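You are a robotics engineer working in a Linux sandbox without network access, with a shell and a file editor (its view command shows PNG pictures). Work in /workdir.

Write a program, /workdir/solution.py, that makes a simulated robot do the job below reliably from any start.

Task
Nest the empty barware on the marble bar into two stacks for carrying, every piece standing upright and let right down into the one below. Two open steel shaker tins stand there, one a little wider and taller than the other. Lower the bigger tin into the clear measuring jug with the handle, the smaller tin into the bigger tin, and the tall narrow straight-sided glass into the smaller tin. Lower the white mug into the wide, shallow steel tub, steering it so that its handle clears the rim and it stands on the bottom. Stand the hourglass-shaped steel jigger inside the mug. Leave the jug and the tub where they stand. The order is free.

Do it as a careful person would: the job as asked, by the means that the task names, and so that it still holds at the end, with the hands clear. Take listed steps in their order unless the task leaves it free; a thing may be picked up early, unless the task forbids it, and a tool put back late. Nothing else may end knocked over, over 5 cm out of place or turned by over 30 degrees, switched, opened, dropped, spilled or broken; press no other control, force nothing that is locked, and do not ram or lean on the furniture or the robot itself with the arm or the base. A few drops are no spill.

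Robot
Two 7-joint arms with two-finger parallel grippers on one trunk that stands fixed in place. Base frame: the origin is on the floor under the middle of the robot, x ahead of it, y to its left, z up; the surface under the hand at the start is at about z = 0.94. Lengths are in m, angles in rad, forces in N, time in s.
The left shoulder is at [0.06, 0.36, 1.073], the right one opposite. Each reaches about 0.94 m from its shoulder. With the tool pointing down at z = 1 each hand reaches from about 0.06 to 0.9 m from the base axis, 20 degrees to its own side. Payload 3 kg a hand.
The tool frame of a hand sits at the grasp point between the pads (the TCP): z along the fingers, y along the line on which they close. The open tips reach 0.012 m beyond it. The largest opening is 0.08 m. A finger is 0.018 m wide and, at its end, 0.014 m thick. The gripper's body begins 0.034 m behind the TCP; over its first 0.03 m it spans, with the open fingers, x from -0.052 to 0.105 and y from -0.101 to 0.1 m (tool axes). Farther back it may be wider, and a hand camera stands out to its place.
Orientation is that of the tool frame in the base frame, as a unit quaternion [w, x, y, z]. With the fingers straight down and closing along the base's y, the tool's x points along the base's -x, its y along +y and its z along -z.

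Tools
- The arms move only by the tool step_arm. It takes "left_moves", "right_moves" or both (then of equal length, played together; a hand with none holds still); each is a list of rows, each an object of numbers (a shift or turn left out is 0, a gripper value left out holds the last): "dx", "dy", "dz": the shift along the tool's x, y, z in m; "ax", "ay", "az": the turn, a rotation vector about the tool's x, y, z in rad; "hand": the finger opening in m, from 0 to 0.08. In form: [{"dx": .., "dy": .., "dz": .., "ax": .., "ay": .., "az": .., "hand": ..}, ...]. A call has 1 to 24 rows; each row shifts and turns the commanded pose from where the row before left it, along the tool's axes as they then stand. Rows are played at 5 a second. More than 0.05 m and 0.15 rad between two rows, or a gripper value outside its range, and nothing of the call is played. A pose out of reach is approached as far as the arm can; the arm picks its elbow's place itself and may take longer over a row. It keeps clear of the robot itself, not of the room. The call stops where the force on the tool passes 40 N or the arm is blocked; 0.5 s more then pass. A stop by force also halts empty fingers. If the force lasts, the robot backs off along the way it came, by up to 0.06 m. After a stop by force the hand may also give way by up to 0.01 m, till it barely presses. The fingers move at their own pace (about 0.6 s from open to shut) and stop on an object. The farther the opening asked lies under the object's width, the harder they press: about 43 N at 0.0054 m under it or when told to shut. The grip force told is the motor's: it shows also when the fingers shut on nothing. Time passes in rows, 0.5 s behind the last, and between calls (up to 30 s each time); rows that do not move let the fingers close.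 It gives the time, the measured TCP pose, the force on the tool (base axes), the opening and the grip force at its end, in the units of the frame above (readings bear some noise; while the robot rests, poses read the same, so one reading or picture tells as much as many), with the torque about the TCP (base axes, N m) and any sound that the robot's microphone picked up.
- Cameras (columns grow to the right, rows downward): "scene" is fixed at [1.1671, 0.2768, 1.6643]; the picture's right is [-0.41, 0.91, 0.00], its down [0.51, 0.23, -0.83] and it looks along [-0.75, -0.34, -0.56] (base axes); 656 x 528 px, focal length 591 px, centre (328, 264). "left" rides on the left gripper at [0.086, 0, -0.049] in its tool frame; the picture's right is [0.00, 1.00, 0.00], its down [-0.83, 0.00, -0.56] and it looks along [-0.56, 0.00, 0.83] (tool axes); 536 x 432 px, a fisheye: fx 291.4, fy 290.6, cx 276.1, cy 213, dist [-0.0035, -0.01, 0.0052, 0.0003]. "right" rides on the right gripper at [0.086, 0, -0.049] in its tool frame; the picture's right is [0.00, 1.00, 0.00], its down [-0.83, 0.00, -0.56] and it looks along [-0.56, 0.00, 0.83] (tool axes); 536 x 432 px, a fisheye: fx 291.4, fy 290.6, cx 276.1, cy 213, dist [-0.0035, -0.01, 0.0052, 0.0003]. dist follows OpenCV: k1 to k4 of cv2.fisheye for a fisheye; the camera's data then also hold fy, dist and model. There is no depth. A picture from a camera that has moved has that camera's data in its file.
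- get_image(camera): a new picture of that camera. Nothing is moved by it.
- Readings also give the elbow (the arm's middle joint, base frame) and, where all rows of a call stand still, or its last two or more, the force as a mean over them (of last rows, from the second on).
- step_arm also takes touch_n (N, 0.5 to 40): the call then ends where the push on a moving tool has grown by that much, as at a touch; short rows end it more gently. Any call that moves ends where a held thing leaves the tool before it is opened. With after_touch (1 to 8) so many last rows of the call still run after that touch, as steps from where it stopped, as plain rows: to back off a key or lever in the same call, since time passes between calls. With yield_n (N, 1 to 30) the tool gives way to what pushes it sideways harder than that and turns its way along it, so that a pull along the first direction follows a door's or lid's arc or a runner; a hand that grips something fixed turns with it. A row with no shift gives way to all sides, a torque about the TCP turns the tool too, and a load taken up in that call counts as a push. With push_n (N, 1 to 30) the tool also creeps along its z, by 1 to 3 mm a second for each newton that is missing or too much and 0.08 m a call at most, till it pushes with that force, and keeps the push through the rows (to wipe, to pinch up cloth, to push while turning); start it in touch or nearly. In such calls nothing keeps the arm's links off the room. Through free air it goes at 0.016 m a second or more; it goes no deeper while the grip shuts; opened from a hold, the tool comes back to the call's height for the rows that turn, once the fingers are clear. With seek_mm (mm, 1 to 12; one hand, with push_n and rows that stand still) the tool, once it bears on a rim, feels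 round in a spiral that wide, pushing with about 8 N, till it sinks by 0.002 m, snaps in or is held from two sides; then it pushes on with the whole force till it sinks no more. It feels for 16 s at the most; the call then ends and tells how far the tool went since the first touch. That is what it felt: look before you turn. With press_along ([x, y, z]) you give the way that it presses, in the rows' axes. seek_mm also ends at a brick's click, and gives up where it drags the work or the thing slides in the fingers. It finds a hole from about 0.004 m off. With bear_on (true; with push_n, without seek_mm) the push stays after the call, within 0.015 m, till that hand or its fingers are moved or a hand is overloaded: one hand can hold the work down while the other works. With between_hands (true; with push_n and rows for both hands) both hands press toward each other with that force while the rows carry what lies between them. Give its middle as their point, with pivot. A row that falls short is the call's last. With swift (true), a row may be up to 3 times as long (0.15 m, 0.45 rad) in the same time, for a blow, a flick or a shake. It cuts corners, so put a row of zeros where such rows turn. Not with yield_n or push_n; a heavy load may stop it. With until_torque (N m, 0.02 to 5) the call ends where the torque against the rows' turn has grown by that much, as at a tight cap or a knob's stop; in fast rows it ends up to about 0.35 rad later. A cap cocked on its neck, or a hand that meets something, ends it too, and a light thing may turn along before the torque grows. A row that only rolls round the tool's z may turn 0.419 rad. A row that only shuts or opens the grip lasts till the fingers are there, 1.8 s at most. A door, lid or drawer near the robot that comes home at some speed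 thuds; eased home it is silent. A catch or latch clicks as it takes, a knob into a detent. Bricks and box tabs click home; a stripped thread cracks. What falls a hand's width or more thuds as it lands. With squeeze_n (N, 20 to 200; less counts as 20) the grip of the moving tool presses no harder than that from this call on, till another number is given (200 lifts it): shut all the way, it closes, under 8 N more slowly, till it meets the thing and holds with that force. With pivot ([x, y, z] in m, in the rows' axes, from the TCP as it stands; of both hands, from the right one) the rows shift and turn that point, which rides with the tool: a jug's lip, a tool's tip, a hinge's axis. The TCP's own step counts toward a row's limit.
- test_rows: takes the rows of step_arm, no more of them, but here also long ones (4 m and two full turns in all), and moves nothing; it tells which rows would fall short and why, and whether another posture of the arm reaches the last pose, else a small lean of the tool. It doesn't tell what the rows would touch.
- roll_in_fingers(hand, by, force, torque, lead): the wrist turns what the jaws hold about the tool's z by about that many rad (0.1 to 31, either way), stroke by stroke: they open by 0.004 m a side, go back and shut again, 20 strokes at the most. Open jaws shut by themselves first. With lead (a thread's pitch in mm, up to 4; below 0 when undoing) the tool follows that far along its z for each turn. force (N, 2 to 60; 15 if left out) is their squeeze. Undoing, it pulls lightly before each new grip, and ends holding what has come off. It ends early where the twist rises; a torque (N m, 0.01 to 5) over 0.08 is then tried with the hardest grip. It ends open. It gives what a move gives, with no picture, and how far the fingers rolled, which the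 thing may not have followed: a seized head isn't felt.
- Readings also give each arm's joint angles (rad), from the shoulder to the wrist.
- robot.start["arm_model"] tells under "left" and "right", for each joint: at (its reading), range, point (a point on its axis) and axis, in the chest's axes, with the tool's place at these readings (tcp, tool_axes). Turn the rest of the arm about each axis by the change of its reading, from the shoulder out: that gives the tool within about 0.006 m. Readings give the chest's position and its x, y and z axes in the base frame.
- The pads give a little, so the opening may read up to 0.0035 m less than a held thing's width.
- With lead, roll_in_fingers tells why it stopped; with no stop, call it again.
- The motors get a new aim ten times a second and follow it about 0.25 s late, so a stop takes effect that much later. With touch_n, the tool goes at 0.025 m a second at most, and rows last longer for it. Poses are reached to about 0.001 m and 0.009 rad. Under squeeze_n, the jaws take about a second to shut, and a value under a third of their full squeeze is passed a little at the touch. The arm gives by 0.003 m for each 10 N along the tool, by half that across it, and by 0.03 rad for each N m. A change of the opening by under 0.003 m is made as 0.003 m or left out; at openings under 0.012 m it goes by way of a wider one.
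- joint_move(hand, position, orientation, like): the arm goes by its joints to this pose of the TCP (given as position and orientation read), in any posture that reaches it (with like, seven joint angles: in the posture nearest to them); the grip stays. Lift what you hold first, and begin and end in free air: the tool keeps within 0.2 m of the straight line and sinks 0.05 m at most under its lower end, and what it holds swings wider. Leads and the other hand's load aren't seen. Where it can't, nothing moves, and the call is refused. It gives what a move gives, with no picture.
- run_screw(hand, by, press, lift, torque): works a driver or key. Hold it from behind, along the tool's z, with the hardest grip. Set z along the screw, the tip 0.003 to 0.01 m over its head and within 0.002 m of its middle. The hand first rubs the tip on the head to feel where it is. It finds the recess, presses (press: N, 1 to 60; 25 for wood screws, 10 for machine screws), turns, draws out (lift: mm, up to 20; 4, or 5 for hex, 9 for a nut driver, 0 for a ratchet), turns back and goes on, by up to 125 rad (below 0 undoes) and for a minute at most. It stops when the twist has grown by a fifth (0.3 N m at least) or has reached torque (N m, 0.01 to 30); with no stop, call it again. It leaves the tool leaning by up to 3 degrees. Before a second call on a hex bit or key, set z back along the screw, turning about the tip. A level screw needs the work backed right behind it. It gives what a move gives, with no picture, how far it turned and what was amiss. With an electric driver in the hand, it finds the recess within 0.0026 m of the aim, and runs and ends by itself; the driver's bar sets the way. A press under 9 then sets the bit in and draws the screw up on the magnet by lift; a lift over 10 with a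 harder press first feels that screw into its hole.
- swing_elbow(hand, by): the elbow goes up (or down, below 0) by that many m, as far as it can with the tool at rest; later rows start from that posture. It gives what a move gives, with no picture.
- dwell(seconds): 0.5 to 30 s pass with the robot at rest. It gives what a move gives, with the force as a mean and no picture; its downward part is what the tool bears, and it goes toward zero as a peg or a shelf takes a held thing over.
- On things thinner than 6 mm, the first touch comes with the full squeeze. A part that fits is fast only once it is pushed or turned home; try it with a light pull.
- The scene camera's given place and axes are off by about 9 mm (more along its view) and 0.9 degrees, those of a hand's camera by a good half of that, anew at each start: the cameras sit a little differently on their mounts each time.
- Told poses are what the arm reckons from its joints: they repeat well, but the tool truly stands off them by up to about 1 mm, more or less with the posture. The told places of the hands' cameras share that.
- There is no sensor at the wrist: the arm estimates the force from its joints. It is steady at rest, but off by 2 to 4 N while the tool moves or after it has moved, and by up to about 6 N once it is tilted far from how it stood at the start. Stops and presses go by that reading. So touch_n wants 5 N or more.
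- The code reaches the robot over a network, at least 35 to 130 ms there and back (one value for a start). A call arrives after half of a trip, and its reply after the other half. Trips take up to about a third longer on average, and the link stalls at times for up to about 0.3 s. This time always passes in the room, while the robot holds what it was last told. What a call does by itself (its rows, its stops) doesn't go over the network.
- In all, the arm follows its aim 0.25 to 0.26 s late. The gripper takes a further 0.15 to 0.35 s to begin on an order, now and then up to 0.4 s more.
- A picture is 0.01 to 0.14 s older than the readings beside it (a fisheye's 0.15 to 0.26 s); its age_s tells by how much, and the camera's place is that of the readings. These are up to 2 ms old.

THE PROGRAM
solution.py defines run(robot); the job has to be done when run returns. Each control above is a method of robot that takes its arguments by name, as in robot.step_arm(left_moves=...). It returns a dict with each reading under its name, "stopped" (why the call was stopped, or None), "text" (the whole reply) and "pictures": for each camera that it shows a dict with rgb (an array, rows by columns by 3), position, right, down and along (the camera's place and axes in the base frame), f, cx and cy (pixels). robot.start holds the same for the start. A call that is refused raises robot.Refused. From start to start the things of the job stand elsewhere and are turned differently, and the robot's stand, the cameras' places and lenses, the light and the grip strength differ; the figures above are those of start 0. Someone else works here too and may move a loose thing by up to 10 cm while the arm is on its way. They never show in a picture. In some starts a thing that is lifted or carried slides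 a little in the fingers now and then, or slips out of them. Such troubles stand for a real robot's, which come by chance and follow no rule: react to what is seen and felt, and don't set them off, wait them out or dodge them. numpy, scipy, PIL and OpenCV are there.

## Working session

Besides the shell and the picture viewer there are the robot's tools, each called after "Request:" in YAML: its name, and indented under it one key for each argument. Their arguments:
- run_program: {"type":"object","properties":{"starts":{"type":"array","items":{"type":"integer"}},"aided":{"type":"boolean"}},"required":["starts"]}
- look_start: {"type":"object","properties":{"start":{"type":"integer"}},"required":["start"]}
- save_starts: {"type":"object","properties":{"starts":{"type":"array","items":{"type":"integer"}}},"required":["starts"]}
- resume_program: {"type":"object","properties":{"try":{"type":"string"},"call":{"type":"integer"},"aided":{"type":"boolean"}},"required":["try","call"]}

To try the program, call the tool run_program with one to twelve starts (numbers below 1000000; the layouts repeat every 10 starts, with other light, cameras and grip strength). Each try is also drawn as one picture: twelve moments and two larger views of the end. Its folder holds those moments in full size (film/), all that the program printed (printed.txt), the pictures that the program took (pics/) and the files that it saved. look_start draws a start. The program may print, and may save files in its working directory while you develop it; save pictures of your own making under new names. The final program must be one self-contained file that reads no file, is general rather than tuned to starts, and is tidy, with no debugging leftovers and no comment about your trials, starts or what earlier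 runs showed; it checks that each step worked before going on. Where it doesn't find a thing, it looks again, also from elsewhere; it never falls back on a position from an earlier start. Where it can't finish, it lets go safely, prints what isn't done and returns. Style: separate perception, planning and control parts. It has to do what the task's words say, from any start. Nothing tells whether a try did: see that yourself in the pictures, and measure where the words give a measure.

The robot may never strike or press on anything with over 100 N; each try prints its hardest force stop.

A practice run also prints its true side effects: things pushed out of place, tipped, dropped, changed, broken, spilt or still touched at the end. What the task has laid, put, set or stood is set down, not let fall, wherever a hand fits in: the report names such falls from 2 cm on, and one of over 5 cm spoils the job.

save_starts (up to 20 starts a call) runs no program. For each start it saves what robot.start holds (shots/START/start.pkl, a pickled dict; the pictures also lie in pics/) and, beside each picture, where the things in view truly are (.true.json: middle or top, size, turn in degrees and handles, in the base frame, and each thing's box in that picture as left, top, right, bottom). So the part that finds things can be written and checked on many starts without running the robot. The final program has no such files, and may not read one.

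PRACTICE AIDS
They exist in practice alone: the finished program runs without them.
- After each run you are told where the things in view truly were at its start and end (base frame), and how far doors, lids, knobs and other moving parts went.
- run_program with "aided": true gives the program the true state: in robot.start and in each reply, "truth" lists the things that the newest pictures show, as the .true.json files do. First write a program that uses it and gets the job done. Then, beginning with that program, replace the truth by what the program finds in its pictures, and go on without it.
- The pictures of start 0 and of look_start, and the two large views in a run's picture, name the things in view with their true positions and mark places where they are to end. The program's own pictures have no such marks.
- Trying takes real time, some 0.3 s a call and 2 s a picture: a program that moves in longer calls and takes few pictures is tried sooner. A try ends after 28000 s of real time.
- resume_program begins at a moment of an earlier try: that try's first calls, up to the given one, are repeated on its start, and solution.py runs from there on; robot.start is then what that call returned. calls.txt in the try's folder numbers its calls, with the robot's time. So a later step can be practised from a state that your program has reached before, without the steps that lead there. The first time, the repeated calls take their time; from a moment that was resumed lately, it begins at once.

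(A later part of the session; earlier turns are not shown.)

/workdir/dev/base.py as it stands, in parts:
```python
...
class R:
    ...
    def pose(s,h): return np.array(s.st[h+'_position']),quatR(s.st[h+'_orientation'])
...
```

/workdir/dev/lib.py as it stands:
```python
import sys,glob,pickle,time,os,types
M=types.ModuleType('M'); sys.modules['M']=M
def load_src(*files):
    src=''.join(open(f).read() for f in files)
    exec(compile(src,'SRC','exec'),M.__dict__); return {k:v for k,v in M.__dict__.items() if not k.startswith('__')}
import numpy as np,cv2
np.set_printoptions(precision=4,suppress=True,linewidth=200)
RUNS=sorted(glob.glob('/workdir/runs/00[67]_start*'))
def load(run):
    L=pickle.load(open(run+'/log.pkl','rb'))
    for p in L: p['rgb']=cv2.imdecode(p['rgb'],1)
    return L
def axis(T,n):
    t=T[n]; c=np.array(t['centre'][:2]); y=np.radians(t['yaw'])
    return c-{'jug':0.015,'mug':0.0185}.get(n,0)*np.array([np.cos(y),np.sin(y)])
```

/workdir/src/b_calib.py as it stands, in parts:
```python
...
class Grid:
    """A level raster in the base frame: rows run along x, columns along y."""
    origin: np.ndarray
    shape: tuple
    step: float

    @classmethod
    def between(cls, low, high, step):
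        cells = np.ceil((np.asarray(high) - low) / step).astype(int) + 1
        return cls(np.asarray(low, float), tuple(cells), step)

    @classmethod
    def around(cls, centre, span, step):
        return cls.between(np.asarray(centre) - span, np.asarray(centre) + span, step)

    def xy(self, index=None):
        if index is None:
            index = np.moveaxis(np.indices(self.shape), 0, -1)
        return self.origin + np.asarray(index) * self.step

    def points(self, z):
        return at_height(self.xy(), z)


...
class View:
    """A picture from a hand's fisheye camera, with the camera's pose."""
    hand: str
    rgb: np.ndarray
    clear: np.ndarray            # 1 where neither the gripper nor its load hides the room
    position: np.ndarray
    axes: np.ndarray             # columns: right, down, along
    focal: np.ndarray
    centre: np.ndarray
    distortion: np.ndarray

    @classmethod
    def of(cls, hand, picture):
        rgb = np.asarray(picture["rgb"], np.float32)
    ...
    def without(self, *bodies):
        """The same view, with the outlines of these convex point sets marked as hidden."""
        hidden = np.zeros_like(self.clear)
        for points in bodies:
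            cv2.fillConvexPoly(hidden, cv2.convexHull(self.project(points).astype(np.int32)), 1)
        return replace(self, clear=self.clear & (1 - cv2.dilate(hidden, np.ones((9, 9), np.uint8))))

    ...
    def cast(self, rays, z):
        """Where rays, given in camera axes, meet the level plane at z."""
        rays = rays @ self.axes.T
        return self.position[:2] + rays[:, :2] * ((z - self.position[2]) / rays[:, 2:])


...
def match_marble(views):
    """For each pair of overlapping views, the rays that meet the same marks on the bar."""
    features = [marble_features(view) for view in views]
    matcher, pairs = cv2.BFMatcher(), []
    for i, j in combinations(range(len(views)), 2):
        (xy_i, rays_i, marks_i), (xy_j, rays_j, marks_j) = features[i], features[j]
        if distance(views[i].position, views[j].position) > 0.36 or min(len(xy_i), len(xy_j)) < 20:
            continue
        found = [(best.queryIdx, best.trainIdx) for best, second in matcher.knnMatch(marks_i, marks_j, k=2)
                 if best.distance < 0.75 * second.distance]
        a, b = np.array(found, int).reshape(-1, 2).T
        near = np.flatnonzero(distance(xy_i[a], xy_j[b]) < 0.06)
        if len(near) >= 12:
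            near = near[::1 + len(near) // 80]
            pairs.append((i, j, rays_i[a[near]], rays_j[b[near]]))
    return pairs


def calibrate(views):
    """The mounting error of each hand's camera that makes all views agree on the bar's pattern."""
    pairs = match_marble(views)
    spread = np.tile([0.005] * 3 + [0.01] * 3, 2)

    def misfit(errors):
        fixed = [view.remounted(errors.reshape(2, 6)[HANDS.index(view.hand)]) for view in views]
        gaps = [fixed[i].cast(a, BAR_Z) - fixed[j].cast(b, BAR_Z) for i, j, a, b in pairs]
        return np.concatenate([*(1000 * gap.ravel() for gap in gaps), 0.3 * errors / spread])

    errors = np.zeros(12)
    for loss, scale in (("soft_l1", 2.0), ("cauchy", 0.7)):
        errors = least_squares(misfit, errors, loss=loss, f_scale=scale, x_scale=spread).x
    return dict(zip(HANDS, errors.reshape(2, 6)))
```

View /workdir/v/r.png

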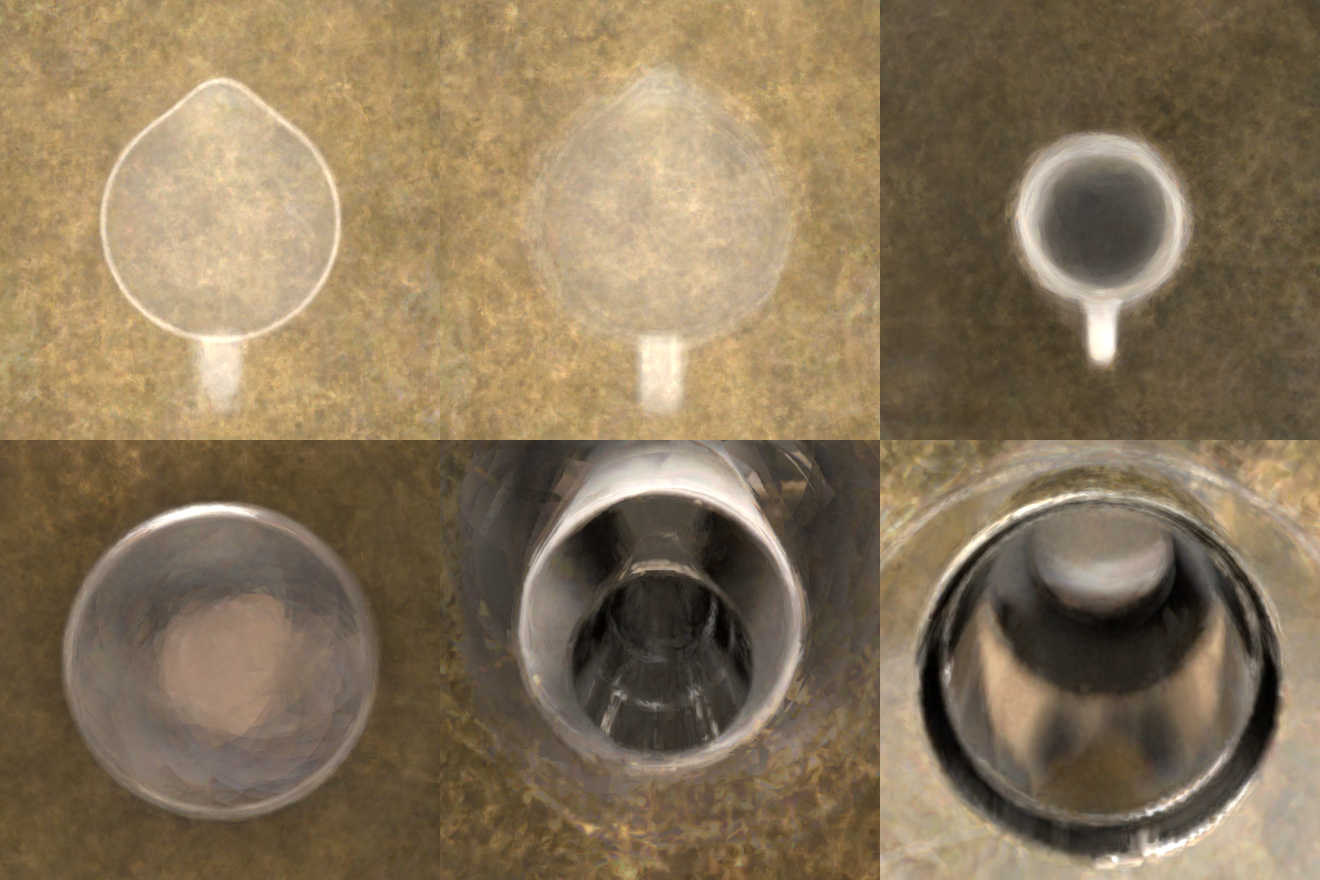

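```bash
cd /workdir; mkdir -p old; cp src/a_head.py src/b_calib.py old/; cat > src/a_head.py <<'E'
"""Nest the barware into two stacks: tins and glass into the jug, mug and jigger into the tub.

The hand cameras survey the bar and are calibrated on its pattern. Each piece is found by its
rim, a ring of known size at a known height. The tins and the mug are too wide for the jaws and
leave no room for a finger outside once nested, so they are held by spreading the fingers in
their mouths; the glass and the jigger are gripped from outside. Each is lowered until it bears.
"""
from dataclasses import dataclass, replace
from itertools import combinations, product
from typing import NamedTuple

import cv2
import numpy as np
from scipy.ndimage import distance_transform_edt, gaussian_filter1d
from scipy.optimize import least_squares
from scipy.spatial.transform import Rotation

# ---------------------------------------------------------------------------------------------
# The robot and the barware
# ---------------------------------------------------------------------------------------------

BAR_Z = 0.94
HANDS = ("left", "right")
SIDE = {"left": 1.0, "right": -1.0}
OTHER = {"left": "right", "right": "left"}
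FULL_OPENING = 0.08
FINGER_TIP = 0.012               # beyond the grasp point
FINGER_ROOT = 0.034              # behind the grasp point


class Cues(NamedTuple):
    """Weights of what makes a rim stand out in a picture."""
    edge: float                  # any contour along it
    line: float                  # a light line; a dark one if below 0
    tint: float = 0.0            # less yellow inside than outside
    shade: float = 0.0           # darker inside than outside


@dataclass(frozen=True)
class Kind:
    """Shape and look of a piece, and how it is held and seated."""
    name: str
    radius: float                # of the rim
    height: float
    handle: float = 0.0          # from the axis to the end of the handle
    spout: float = 0.0           # bulge of the rim opposite the handle
    cues: Cues = Cues(0.35, 0.35, 0.3)
    nested_cues: Cues = Cues(0.45, 0.55)
    seat: float = 0.0            # height of its foot above the bar once nested
    from_inside: bool = False    # held by spreading the fingers in its mouth
    free_opening: float = 0.0    # opening with which the fingers pass its rim
    held_opening: float = 0.0    # opening at which the fingers stop on it
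    grip_depth: float = 0.0      # of the grasp point under the rim

    @property
    def extent(self):
        return max(self.radius + 0.002, self.handle)

    @property
    def hang(self):
        """From the grasp point down to the foot."""
        return self.height - self.grip_depth


JUG = Kind("measuring jug", 0.059, 0.145, handle=0.102, spout=0.0115, cues=Cues(0.3, 0.5, 0.2))
TUB = Kind("tub", 0.077, 0.072)
BIG_TIN = Kind("bigger tin", 0.0438, 0.113, seat=0.004,
               from_inside=True, free_opening=0.030, held_opening=0.0545, grip_depth=0.001)
SMALL_TIN = Kind("smaller tin", 0.039, 0.101, seat=0.008,
                 from_inside=True, free_opening=0.022, held_opening=0.0465, grip_depth=-0.002)
GLASS = Kind("tall glass", 0.033, 0.150, cues=Cues(0.35, -0.55, 0.15), nested_cues=Cues(0.5, -0.55),
             seat=0.027, free_opening=0.080, held_opening=0.066, grip_depth=0.020)
MUG = Kind("mug", 0.038, 0.095, handle=0.077, seat=0.004,
           from_inside=True, free_opening=0.018, held_opening=0.042, grip_depth=0.002)
JIGGER = Kind("jigger", 0.0225, 0.104, cues=Cues(0.35, 0.2, 0.45), nested_cues=Cues(0.5, 0.0, shade=0.5),
              seat=0.011, free_opening=0.070, held_opening=0.044, grip_depth=0.001)
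KINDS = (TUB, MUG, BIG_TIN, SMALL_TIN, JUG, GLASS, JIGGER)
HOLDER = {BIG_TIN: JUG, SMALL_TIN: BIG_TIN, GLASS: SMALL_TIN, MUG: TUB, JIGGER: MUG}


@dataclass(frozen=True)
class Piece:
    """Where a piece stands."""
    kind: Kind
    xy: np.ndarray
    nested: bool = False
    turn: float = None           # bearing of its handle

    @property
    def foot(self):
        return BAR_Z + self.kind.seat * self.nested

    @property
    def top(self):
        return self.foot + self.kind.height

    def rim_radius(self, angle):
        if self.turn is None:
            return np.full(np.shape(angle), self.kind.radius)
        from_spout = (angle - self.turn) % (2 * np.pi) - np.pi
        return self.kind.radius + self.kind.spout * np.exp(-0.5 * (from_spout / 0.21) ** 2)

    def rim(self):
        angles = np.radians(np.arange(0, 360, 6))
        return self.xy + heading(angles) * self.rim_radius(angles)[:, None]

    def crest(self):
        """Points along the rim and along the top of the handle."""
        points = at_height(self.rim(), self.top)
        if self.turn is None:
            return points
        spine = np.outer(np.linspace(self.kind.radius, self.kind.handle, 5), heading(self.turn))
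        sides = [self.xy + spine + side * heading(self.turn + np.pi / 2) for side in (-0.01, 0.01)]
        return np.vstack([points, at_height(np.vstack(sides), self.top - 0.008)])


class Pose(NamedTuple):
    """A pose of the tool: the camera lies behind the heading yaw, the fingers lean toward it."""
    xy: np.ndarray
    z: float
    yaw: float
    lean: float = 0.0

    @property
    def position(self):
        return at_height(self.xy, self.z)

    @property
    def axes(self):
        return Rotation.from_euler("ZY", [self.yaw, np.pi - self.lean]).as_matrix()

    def at(self, z):
        return self._replace(z=z)


class Setback(Exception):
    """A step did not go as planned."""


def heading(angle):
    return np.stack([np.cos(angle), np.sin(angle)], axis=-1)


def bearing(vector):
    return float(np.arctan2(vector[1], vector[0]))


def distance(a, b):
    return np.linalg.norm(np.asarray(a) - np.asarray(b), axis=-1)


def at_height(xy, z):
    xy = np.asarray(xy, float)
    return np.concatenate([xy, np.broadcast_to(z, xy.shape[:-1])[..., None]], axis=-1)

E
cat > src/b_see.py <<'E'

# ---------------------------------------------------------------------------------------------
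# Perception
# ---------------------------------------------------------------------------------------------

LENS_FIELD = 1.02                # rad from the optical axis within which the lens gives a picture
BODY_BELOW = 0.58                # rad under the optical axis from which the gripper fills it
SURVEY_SCORE = 0.28              # least score of a rim in the survey
CLOSE_SCORE = 0.40               # least score of a rim seen from close by
EXPECTED_BONUS = 0.12            # added to the score at the place where a rim is expected


@dataclass(frozen=True)
class Grid:
    """A level raster in the base frame: rows run along x, columns along y."""
    origin: np.ndarray
    shape: tuple
    step: float

    @classmethod
    def around(cls, centre, span, step):
        half = np.ceil(np.broadcast_to(span, 2) / step).astype(int)
        return cls(np.asarray(centre) - half * step, tuple(2 * half + 1), step)

    @classmethod
    def over_bar(cls, step):
        return cls.around((0.57, 0.0), (0.48, 0.70), step)

    def xy(self, index=None):
        if index is None:
            index = np.moveaxis(np.indices(self.shape), 0, -1)
        return self.origin + np.asarray(index) * self.step

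    def index(self, xy):
        cells = np.rint((np.asarray(xy) - self.origin) / self.step).astype(int)
        return np.clip(cells, 0, np.array(self.shape) - 1)


@dataclass(frozen=True)
class View:
    """A picture from a hand's fisheye camera, with the camera's pose."""
    hand: str
    rgb: np.ndarray
    clear: np.ndarray            # 1 where neither the gripper nor its load hides the room
    position: np.ndarray
    axes: np.ndarray             # columns: right, down, along
    focal: np.ndarray
    centre: np.ndarray
    distortion: np.ndarray

    @classmethod
    def of(cls, hand, picture):
        rgb = np.asarray(picture["rgb"], np.float32)
        axes = np.column_stack([picture["right"], picture["down"], picture["along"]])
        focal = np.array([picture["f"], picture["fy"]])
        centre = np.array([picture["cx"], picture["cy"]]) - 0.5
        clear = np.zeros(rgb.shape[:2], np.uint8)
        cv2.circle(clear, np.rint(centre).astype(int), int(LENS_FIELD * focal[0]), 1, -1)
        clear[int(centre[1] + BODY_BELOW * focal[1]):] = 0
        return cls(hand, rgb, clear, np.asarray(picture["position"], float),
                   Rotation.from_matrix(axes).as_matrix(), focal, centre, np.asarray(picture["dist"]))

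    def remounted(self, error):
        """The same view, with the mount's error (shift and turn, in camera axes) taken in."""
        return replace(self, position=self.position + self.axes @ error[:3],
                       axes=self.axes @ Rotation.from_rotvec(error[3:]).as_matrix())

    def without(self, *bodies):
        """The same view, with the outlines of these convex point sets marked as hidden."""
        hidden = np.zeros_like(self.clear)
        for points in bodies:
            cv2.fillConvexPoly(hidden, cv2.convexHull(self.project(points).astype(np.int32)), 1)
        return replace(self, clear=self.clear & (1 - cv2.dilate(hidden, np.ones((5, 5), np.uint8))))

    def project(self, points):
        local = (points - self.position) @ self.axes
        across = np.maximum(np.hypot(local[..., 0], local[..., 1]), 1e-9)
        angle = np.arctan2(across, local[..., 2])
        bent = angle * np.polyval([*self.distortion[::-1], 1.0], angle ** 2)
        return self.centre + self.focal * local[..., :2] * (bent / across)[..., None]

    def sample(self, points):
        """The colours at a 2-D array of points, and which of the points are in sight."""
        pixels = self.project(points).astype(np.float32)
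        colours = cv2.remap(self.rgb, pixels, None, cv2.INTER_CUBIC, borderMode=cv2.BORDER_REPLICATE)
        return np.maximum(colours, 0.0), cv2.remap(self.clear, pixels, None, cv2.INTER_NEAREST)

    def steepness(self, points):
        """Cosine of the angle between the vertical and the lines of sight to these points."""
        return (self.position[2] - points[..., 2]) / distance(points, self.position)

    def cast(self, rays, z):
        """Where rays, given in camera axes, meet the level plane at z."""
        rays = rays @ self.axes.T
        return self.position[:2] + rays[:, :2] * ((z - self.position[2]) / rays[:, 2:])


def finger_bodies(pose, opening):
    """Convex point sets that enclose the fingers."""
    tip = np.array(list(product((-0.011, 0.011), (-0.001, 0.016), (-0.008, 0.014))))
    root = np.vstack([tip[::2], list(product((-0.013, 0.013), (0.0, 0.030), (-0.036, -0.018)))])
    return [pose.position + ((part + [0.0, opening / 2, 0.0]) * [1.0, side, 1.0]) @ pose.axes.T
            for part in (tip, root) for side in (-1, 1)]


def piece_body(kind, xy, foot):
    """A convex point set that encloses an upright piece, less its handle."""
    rim = Piece(kind, xy).rim()
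    return np.vstack([at_height(rim, foot), at_height(rim, foot + kind.height)])


def blur(image, sigma):
    return cv2.GaussianBlur(image, (0, 0), sigma)


def marble_features(view):
    """Marks in the bar's pattern: their rough places, their rays and their descriptors."""
    grid = Grid.around(view.position[:2], 0.36, 0.0012)
    colours, seen = view.sample(at_height(grid.xy(), BAR_Z))
    shade = np.log(colours.mean(axis=2) + 10.0)
    pattern = np.clip(128 + 170 * (shade - blur(shade, 12)), 0, 255).astype(np.uint8)
    keys, descriptors = cv2.SIFT_create(1500).detectAndCompute(
        pattern, cv2.erode(seen, np.ones((15, 15), np.uint8)))
    xy = grid.xy(np.reshape([key.pt[::-1] for key in keys], (-1, 2)))
    return xy, (at_height(xy, BAR_Z) - view.position) @ view.axes, descriptors


def match_marble(views):
    """For each pair of overlapping views, the rays that meet the same marks on the bar."""
    features = [marble_features(view) for view in views]
    matcher, pairs = cv2.BFMatcher(), []
    for i, j in combinations(range(len(views)), 2):
        (xy_i, rays_i, marks_i), (xy_j, rays_j, marks_j) = features[i], features[j]
        if distance(views[i].position, views[j].position) > 0.36 or min(len(xy_i), len(xy_j)) < 20:
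            continue
        found = [(best.queryIdx, best.trainIdx) for best, second in matcher.knnMatch(marks_i, marks_j, k=2)
                 if best.distance < 0.75 * second.distance]
        a, b = np.array(found, int).reshape(-1, 2).T
        near = np.flatnonzero(distance(xy_i[a], xy_j[b]) < 0.06)
        if len(near) >= 12:
            near = near[::1 + len(near) // 80]
            pairs.append((i, j, rays_i[a[near]], rays_j[b[near]]))
    return pairs


def calibrate(views):
    """The mounting error of each hand's camera that makes all views agree on the bar's pattern."""
    pairs = match_marble(views)
    spread = np.tile([0.005] * 3 + [0.01] * 3, 2)

    def misfit(errors):
        fixed = [view.remounted(errors.reshape(2, 6)[HANDS.index(view.hand)]) for view in views]
        gaps = [fixed[i].cast(a, BAR_Z) - fixed[j].cast(b, BAR_Z) for i, j, a, b in pairs]
        return np.concatenate([*(1000 * gap.ravel() for gap in gaps), 0.3 * errors / spread])

    errors = np.zeros(12)
    for loss, scale in (("soft_l1", 2.0), ("cauchy", 0.7)):
        errors = least_squares(misfit, errors, loss=loss, f_scale=scale, x_scale=spread).x
    return dict(zip(HANDS, errors.reshape(2, 6)))


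def slope(image):
    """The gradient as a complex field."""
    return (cv2.Sobel(image, -1, 0, 1) + 1j * cv2.Sobel(image, -1, 1, 0)) / 8


def soft_unit(field, power, floor):
    """The field scaled so that faint contours count about as much as strong ones."""
    return field / np.sqrt(power + floor ** 2)


def rim_evidence(colours, cues, sigma):
    """Three complex fields: contours and lines (by twice their normal's angle), and steps."""
    logs = np.log(colours + 8.0)
    shade = blur(logs.mean(axis=2), sigma)
    lighter = slope(shade)
    yellower = slope(blur(logs @ np.float32([0.5, 0.5, -1.0]), 1.3 * sigma))
    power = np.abs(lighter) ** 2
    edge = lighter ** 2 / (0.7 * blur(power, 2.0) + 0.3 * power + 0.01 ** 2)

    xx, yy, xy = (cv2.Sobel(shade, -1, *order, scale=0.25) for order in ((0, 2), (2, 0), (1, 1)))
    ridge = yy - xx - 2j * xy
    ridge_power = np.abs(ridge) ** 2
    line = soft_unit(ridge, (blur(ridge_power, 3.0) + ridge_power) / 2, 0.005) * (cues.line * (xx + yy) < 0)

    step = (cues.tint * soft_unit(yellower, np.abs(yellower) ** 2, 0.012)
            + cues.shade * soft_unit(lighter, power, 0.04))
    return np.stack([cues.edge * edge, cues.line * line, step])


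def correlate(field, kernel):
    """At each cell, the real inner product of a complex kernel with the field around it."""
    return sum(cv2.filter2D(part(field).astype(np.float32), -1, part(kernel).astype(np.float32),
                            borderType=cv2.BORDER_CONSTANT) for part in (np.real, np.imag))


class RimPlane:
    """What several views show in the level plane of a piece's rim."""

    def __init__(self, views, piece, grid):
        self.grid = grid
        self.evidence = np.zeros((3, *grid.shape), np.complex64)
        self.weight = np.zeros(grid.shape, np.float32)
        cues = piece.kind.nested_cues if piece.nested else piece.kind.cues
        plane = at_height(grid.xy(), piece.top)
        for view in views:
            span = 2.2 * (view.position[2] - piece.top)
            low, high = grid.index(view.position[:2] - span), grid.index(view.position[:2] + span) + 1
            part = np.s_[low[0]:high[0], low[1]:high[1]]
            colours, seen = view.sample(plane[part])
            weight = cv2.erode(seen, np.ones((7, 7), np.uint8)) * np.clip(
                (view.steepness(plane[part]) - 0.42) / 0.3, 0.0, 1.0).astype(np.float32)
            self.evidence[(..., *part)] += weight * rim_evidence(colours, cues, 0.001 / grid.step)
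            self.weight[part] += weight

    def scores(self, piece, doubt=0.15):
        """How well this piece's rim fits with its middle at each cell; less where little is seen."""
        offsets = Grid.around((0, 0), piece.kind.radius + piece.kind.spout + 0.005, self.grid.step).xy() @ [1, 1j]
        angle = np.angle(offsets)
        radius = piece.rim_radius(angle)
        normal = np.exp(1j * (angle - np.arctan2(piece.rim_radius(angle + 0.01) - radius, 0.01 * radius)))

        def ring(width, outward=0.0):
            band = np.exp(-0.5 * ((np.abs(offsets) - radius - outward) / width) ** 2)
            return band / band.sum()

        kernels = ring(0.0012) * normal ** 2, ring(0.0006) * normal ** 2, ring(0.0006, 0.0012) * normal
        return sum(map(correlate, self.evidence, kernels)) / (correlate(self.weight, ring(0.001)) + doubt)

    def best(self, scores, bias):
        """The highest biased score and its place, finer than the grid."""
        biased = (scores + bias)[1:-1, 1:-1]
        i, j = np.add(np.unravel_index(biased.argmax(), biased.shape), 1)
        shift = [np.clip((after - before) / max(4 * at - 2 * (before + after), 1e-6), -1.0, 1.0)
                 for before, at, after in (scores[i - 1:i + 2, j], scores[i, j - 1:j + 2])]
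        return float(biased.max()), self.grid.xy(np.add((i, j), shift))

    def taken(self, kind, others):
        """Cells where a piece of this kind cannot stand, as another stands there."""
        xy = self.grid.xy()
        return sum(distance(xy, other.xy) < 0.8 * (kind.radius + other.kind.radius) for other in others)


def handle_bearing(views, piece):
    """The way that a handle points: opposite the spout, or where a pale bar joins the body."""
    turns = np.radians(np.arange(0, 360, 4))
    if piece.kind.spout:
        plane = RimPlane(views, piece, Grid.around(piece.xy, piece.kind.extent, 0.001))
        middle = distance(plane.grid.xy(), piece.xy) < 0.003
        return turns[np.argmax([plane.scores(replace(piece, turn=turn))[middle].max() for turn in turns])]
    radii = np.linspace(piece.kind.radius + 0.010, piece.kind.handle - 0.010, 8)
    points = at_height(piece.xy + heading(turns)[:, None] * radii[:, None], piece.top - 0.018)
    paleness, count = np.zeros(len(turns)), np.ones(len(turns))
    for view in views:
        colours, seen = view.without(piece_body(piece.kind, piece.xy, piece.foot)).sample(points)
        seen = (seen > 0) & (view.steepness(points) > 0.65)
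        if seen.any():
            pale = np.log(colours.min(axis=2) + 8.0)
            paleness += (seen * np.clip(pale - np.median(pale[seen]), -1.0, 1.5)).sum(axis=1)
            count += seen.sum(axis=1)
    narrow, wide = (gaussian_filter1d(paleness / count, sigma, mode="wrap") for sigma in (1.0, 4.0))
    return turns[np.argmax(narrow - 0.8 * wide)]


def find_on_bar(views, kind, others):
    """The piece of this kind that stands anywhere on the bar, clear of the others; or None."""
    piece = Piece(kind, np.zeros(2))
    plane = RimPlane(views, piece, Grid.over_bar(0.0015))
    score, xy = plane.best(plane.scores(piece, doubt=0.5), -plane.taken(kind, others))
    if score < SURVEY_SCORE:
        return None
    piece = Piece(kind, xy)
    return replace(piece, turn=handle_bearing(views, piece)) if kind.handle else piece


def find_near(views, piece, others, span, expected=0.006):
    """The piece as close views show it, within span of where it is thought to be; or None."""
    plane = RimPlane(views, piece, Grid.around(piece.xy, span + piece.kind.extent + 0.005, 0.001))
    away = distance(plane.grid.xy(), piece.xy)
    bias = EXPECTED_BONUS * (away < expected) - (away > span) - plane.taken(piece.kind, others)
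    score, xy = plane.best(plane.scores(piece), bias)
    return replace(piece, xy=xy) if score >= CLOSE_SCORE else None


class BareBar:
    """How far each place lies from the bar's edge and from things that are not of the job."""

    def __init__(self, views, pieces):
        self.grid = Grid.over_bar(0.004)
        points = at_height(self.grid.xy(), BAR_Z)
        layers = []
        for view in views:
            colours, seen = view.without(*(piece_body(p.kind, p.xy, p.foot) for p in pieces)).sample(points)
            hidden = (seen == 0) | (view.steepness(points) < 0.5)
            layers.append(np.ma.array(colours, mask=np.repeat(hidden[..., None], 3, axis=2)))
        logs = np.log(blur(np.ma.median(np.ma.stack(layers), axis=0).filled(0.0), 2.5) + 8.0)
        hue = logs - logs.mean(axis=2, keepdims=True)
        middle = distance(points[..., :2], points[..., :2].mean(axis=(0, 1))) < 0.25
        foreign = distance(hue, np.median(hue[middle], axis=0)) > 0.16
        for piece in pieces:
            foreign &= distance(points[..., :2], piece.xy) > piece.kind.extent + 0.025
        foreign = cv2.morphologyEx(foreign.astype(np.uint8), cv2.MORPH_OPEN, np.ones((9, 9), np.uint8))
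        self.clearance = distance_transform_edt(foreign == 0) * self.grid.step

    def room(self, xy):
        return self.clearance[tuple(self.grid.index(xy).T)]

E
cat > dev/util.py <<'E'
KN={'tub':TUB,'mug':MUG,'big':BIG_TIN,'small':SMALL_TIN,'jug':JUG,'glass':GLASS,'jigger':JIGGER}
def pose_of(p,R):
    yaw=bearing([R[1,1],-R[0,1]]); return Pose(p[:2],p[2],yaw,float(np.arctan2(R[:2,2]@heading(yaw),-R[2,2])))
def mkview(p,E,held=None):
    po=pose_of(p['tcp'],p['R']); b=finger_bodies(po,p['w'])
    if held: b.append(piece_body(held,po.xy,po.z-held.hang))
    return View.of(p['cam'],p).remounted(E[p['cam']]).without(*b)
E
cat > dev/t_all.py <<'E'
from lib import *
globals().update(load_src('../src/a_head.py','../src/b_see.py','util.py'))
HELD={'jug':'big','big':'small','small':'glass','tub':'mug','mug':'jigger'}
R={}; ims=[]
for run in RUNS:
    L=load(run); E=pickle.load(open(run+'/cal.pkl','rb')); S=[p for p in L if p['tag']=='survey']
    V=[mkview(p,E) for p in S]; T=S[-1]['truth']; P=[]; out=[]; t=time.time()
    for n,k in KN.items():
        p=find_on_bar(V,k,P); P.append(p); out.append('%s %.1f'%(n,1000*distance(p.xy,axis(T,n)))+(' (%d)'%((np.degrees(p.turn)-T[n]['yaw']+180)%360-180) if k.handle else ''))
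    t1=time.time(); B=BareBar(V,P); ims.append(np.clip(B.clearance*2000+60*(B.clearance>0),0,255))
    print(run[-2:],*out,'t %.1f %.1f'%(t1-t,time.time()-t1))
    for p in L:
        if ':' not in p['tag']: continue
        mode,n=p['tag'].split(':')
        if mode not in ('look','hover','over','after'): continue
        held=KN[HELD[n]] if mode=='over' else None
        if mode=='over' and n=='small': n='big'; mode='overg'
        T=p['truth']; a=axis(T,n); k=KN[n]
        if distance(a,p['tcp'][:2])>0.15: continue
        pc=Piece(k,a,T[n]['foot_top_z'][0]>0.942,np.radians(T[n]['yaw']) if k.handle else None)
        pl=RimPlane([mkview(p,E,held)],pc,Grid.around(p['tcp'][:2],0.12+k.extent,0.001)); s=pl.scores(pc); d=distance(pl.grid.xy(),a)
        sc,xy=pl.best(s,-1.0*(d>0.008)); e=(xy-a)@p['R'][:2,:2]
        R.setdefault((mode,n),[]).append((sc,s[(d>0.008)&((d<0.025)|(mode!='after'))].max(),*(e*1000)))
for k in sorted(R):
    v=np.array(R[k]); print('%-13s'%' '.join(k),' '.join('%2.0f/%2.0f'%(100*a,100*b) for a,b in v[:,:2]),'bias',v[:,2:].mean(0).round(1),'sd',v[:,2:].std(0).round(1),'max %.1f'%np.linalg.norm(v[:,2:],axis=1).max())
cv2.imwrite('../v/r.png',np.vstack([np.hstack(ims[i:i+3]) for i in (0,3,6)]).astype(np.uint8))
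E
rm src/b_calib.py; cd dev; python3 t_all.py
```

```text
t1 tub 2.2 mug 1.0 (1) big 1.0 small 1.3 jug 1.4 (1) glass 0.5 jigger 1.2 t 13.7 0.3
t3 tub 0.6 mug 1.3 (0) big 1.6 small 2.5 jug 1.3 (0) glass 1.5 jigger 3.1 t 12.5 0.3
t9 tub 2.6 mug 1.2 (-2) big 0.6 small 1.0 jug 1.1 (0) glass 1.2 jigger 1.0 t 13.3 0.4
20 tub 1.8 mug 1.2 (2) big 1.1 small 1.5 jug 1.2 (1) glass 0.6 jigger 1.4 t 12.9 0.4
22 tub 1.4 mug 0.8 (2) big 0.4 small 0.7 jug 0.4 (1) glass 1.2 jigger 0.5 t 12.5 0.4
24 tub 1.8 mug 0.4 (1) big 0.1 small 0.2 jug 1.0 (0) glass 0.7 jigger 0.4 t 12.5 0.3
25 tub 2.1 mug 1.0 (-1) big 0.5 small 0.3 jug 0.5 (-2) glass 0.3 jigger 0.6 t 12.4 0.4
26 tub 0.8 mug 0.8 (-2) big 0.4 small 0.4 jug 0.5 (1) glass 0.7 jigger 0.5 t 12.7 0.3
27 tub 2.7 mug 1.1 (2) big 1.0 small 0.6 jug 0.6 (-2) glass 1.0 jigger 0.6 t 13.0 0.4
28 tub 0.5 mug 0.6 (0) big 0.4 small 0.5 jug 0.4 (-1) glass 0.7 jigger 0.8 t 13.4 0.3
after big     60/30 62/35 60/35 59/39 60/29 62/29 54/33 56/27 58/30 48/28 bias [-0.5 -0.3] sd [0.6 0.9] max 2.5
after glass   60/35 62/34 59/32 56/31 61/24 61/31 61/30 71/28 71/33 59/29 bias [-1.   0.5] sd [0.8 1. ] max 2.4
after jigger  58/45 48/25 48/53 68/28 73/34 56/46 48/51 64/42 56/49 68/42 45/21 bias [-1.8  0. ] sd [0.9 0.9] max 3.7
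after mug     76/36 72/26 70/22 75/29 77/38 71/37 73/26 79/26 79/36 76/26 bias [-0.9 -0. ] sd [0.7 0.8] max 2.9
after small   58/40 63/41 63/41 57/39 63/37 61/40 57/40 65/38 66/38 65/38 bias [-1.2 -0. ] sd [0.8 0.7] max 2.6
hover big     55/20 59/27 58/27 59/19 57/24 48/31 57/24 63/25 69/28 63/31 65/39 bias [-0.5  0.5] sd [0.6 0.8] max 1.9
hover glass   66/20 58/32 59/23 67/32 59/23 64/31 68/36 69/30 70/27 61/37 bias [-0.7  0.4] sd [0.8 0.7] max 2.4
hover jigger  51/38 45/29 50/32 37/24 43/25 54/37 48/32 48/38 49/39 51/41 46/31 bias [-1.1  0. ] sd [1.4 0.8] max 3.3
hover mug     64/29 61/30 57/28 63/28 65/34 67/29 43/25 58/30 64/25 58/34 61/23 bias [-1.1  0.3] sd [0.6 0.6] max 2.7
hover small   66/22 64/26 66/24 65/36 65/21 66/44 64/22 65/22 65/29 64/23 bias [-0.8  0. ] sd [0.7 0.6] max 2.2
look big      61/27 59/28 61/24 62/24 77/29 63/24 65/24 62/26 73/39 73/36 70/36 bias [-0.1  0.4] sd [0.7 0.9] max 2.0
look glass    57/23 58/42 75/26 64/30 64/23 61/23 70/25 70/40 64/33 58/38 bias [-0.6  0.2] sd [0.5 0.6] max 1.9
look jigger   57/33 51/38 52/35 52/30 50/33 64/38 59/33 54/43 58/31 66/29 51/40 bias [-0.5 -0.1] sd [0.9 0.8] max 2.4
look mug      68/36 70/40 73/46 74/31 68/39 70/45 67/33 67/32 68/28 69/41 72/39 bias [-0.6 -0.1] sd [0.6 0.4] max 1.5
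look small    70/36 69/24 71/31 61/40 72/24 74/41 78/22 71/24 73/36 67/24 bias [-0.3 -0.2] sd [0.7 0.8] max 1.8
over big      63/42 59/42 49/40 55/42 61/39 57/43 49/40 61/45 53/34 53/34 bias [-0.6 -0. ] sd [0.5 0.8] max 1.8
over jug      69/23 63/23 52/29 62/26 48/36 71/27 60/33 51/22 63/34 56/55 bias [-0.3  0.2] sd [0.6 1. ] max 2.2
over mug      72/44 68/39 71/38 70/43 74/53 70/57 72/40 75/42 70/46 74/33 bias [-0.9 -0.1] sd [0.7 0.8] max 2.3
over tub      64/31 69/34 49/29 49/34 64/33 62/33 54/47 55/35 59/30 54/47 bias [-0.1 -0.4] sd [2.  0.7] max 3.3
overg big     60/47 61/36 57/41 60/48 62/32 64/43 67/37 60/42 65/33 62/32 bias [-0.1  0.2] sd [0.6 1. ] max 1.6
```

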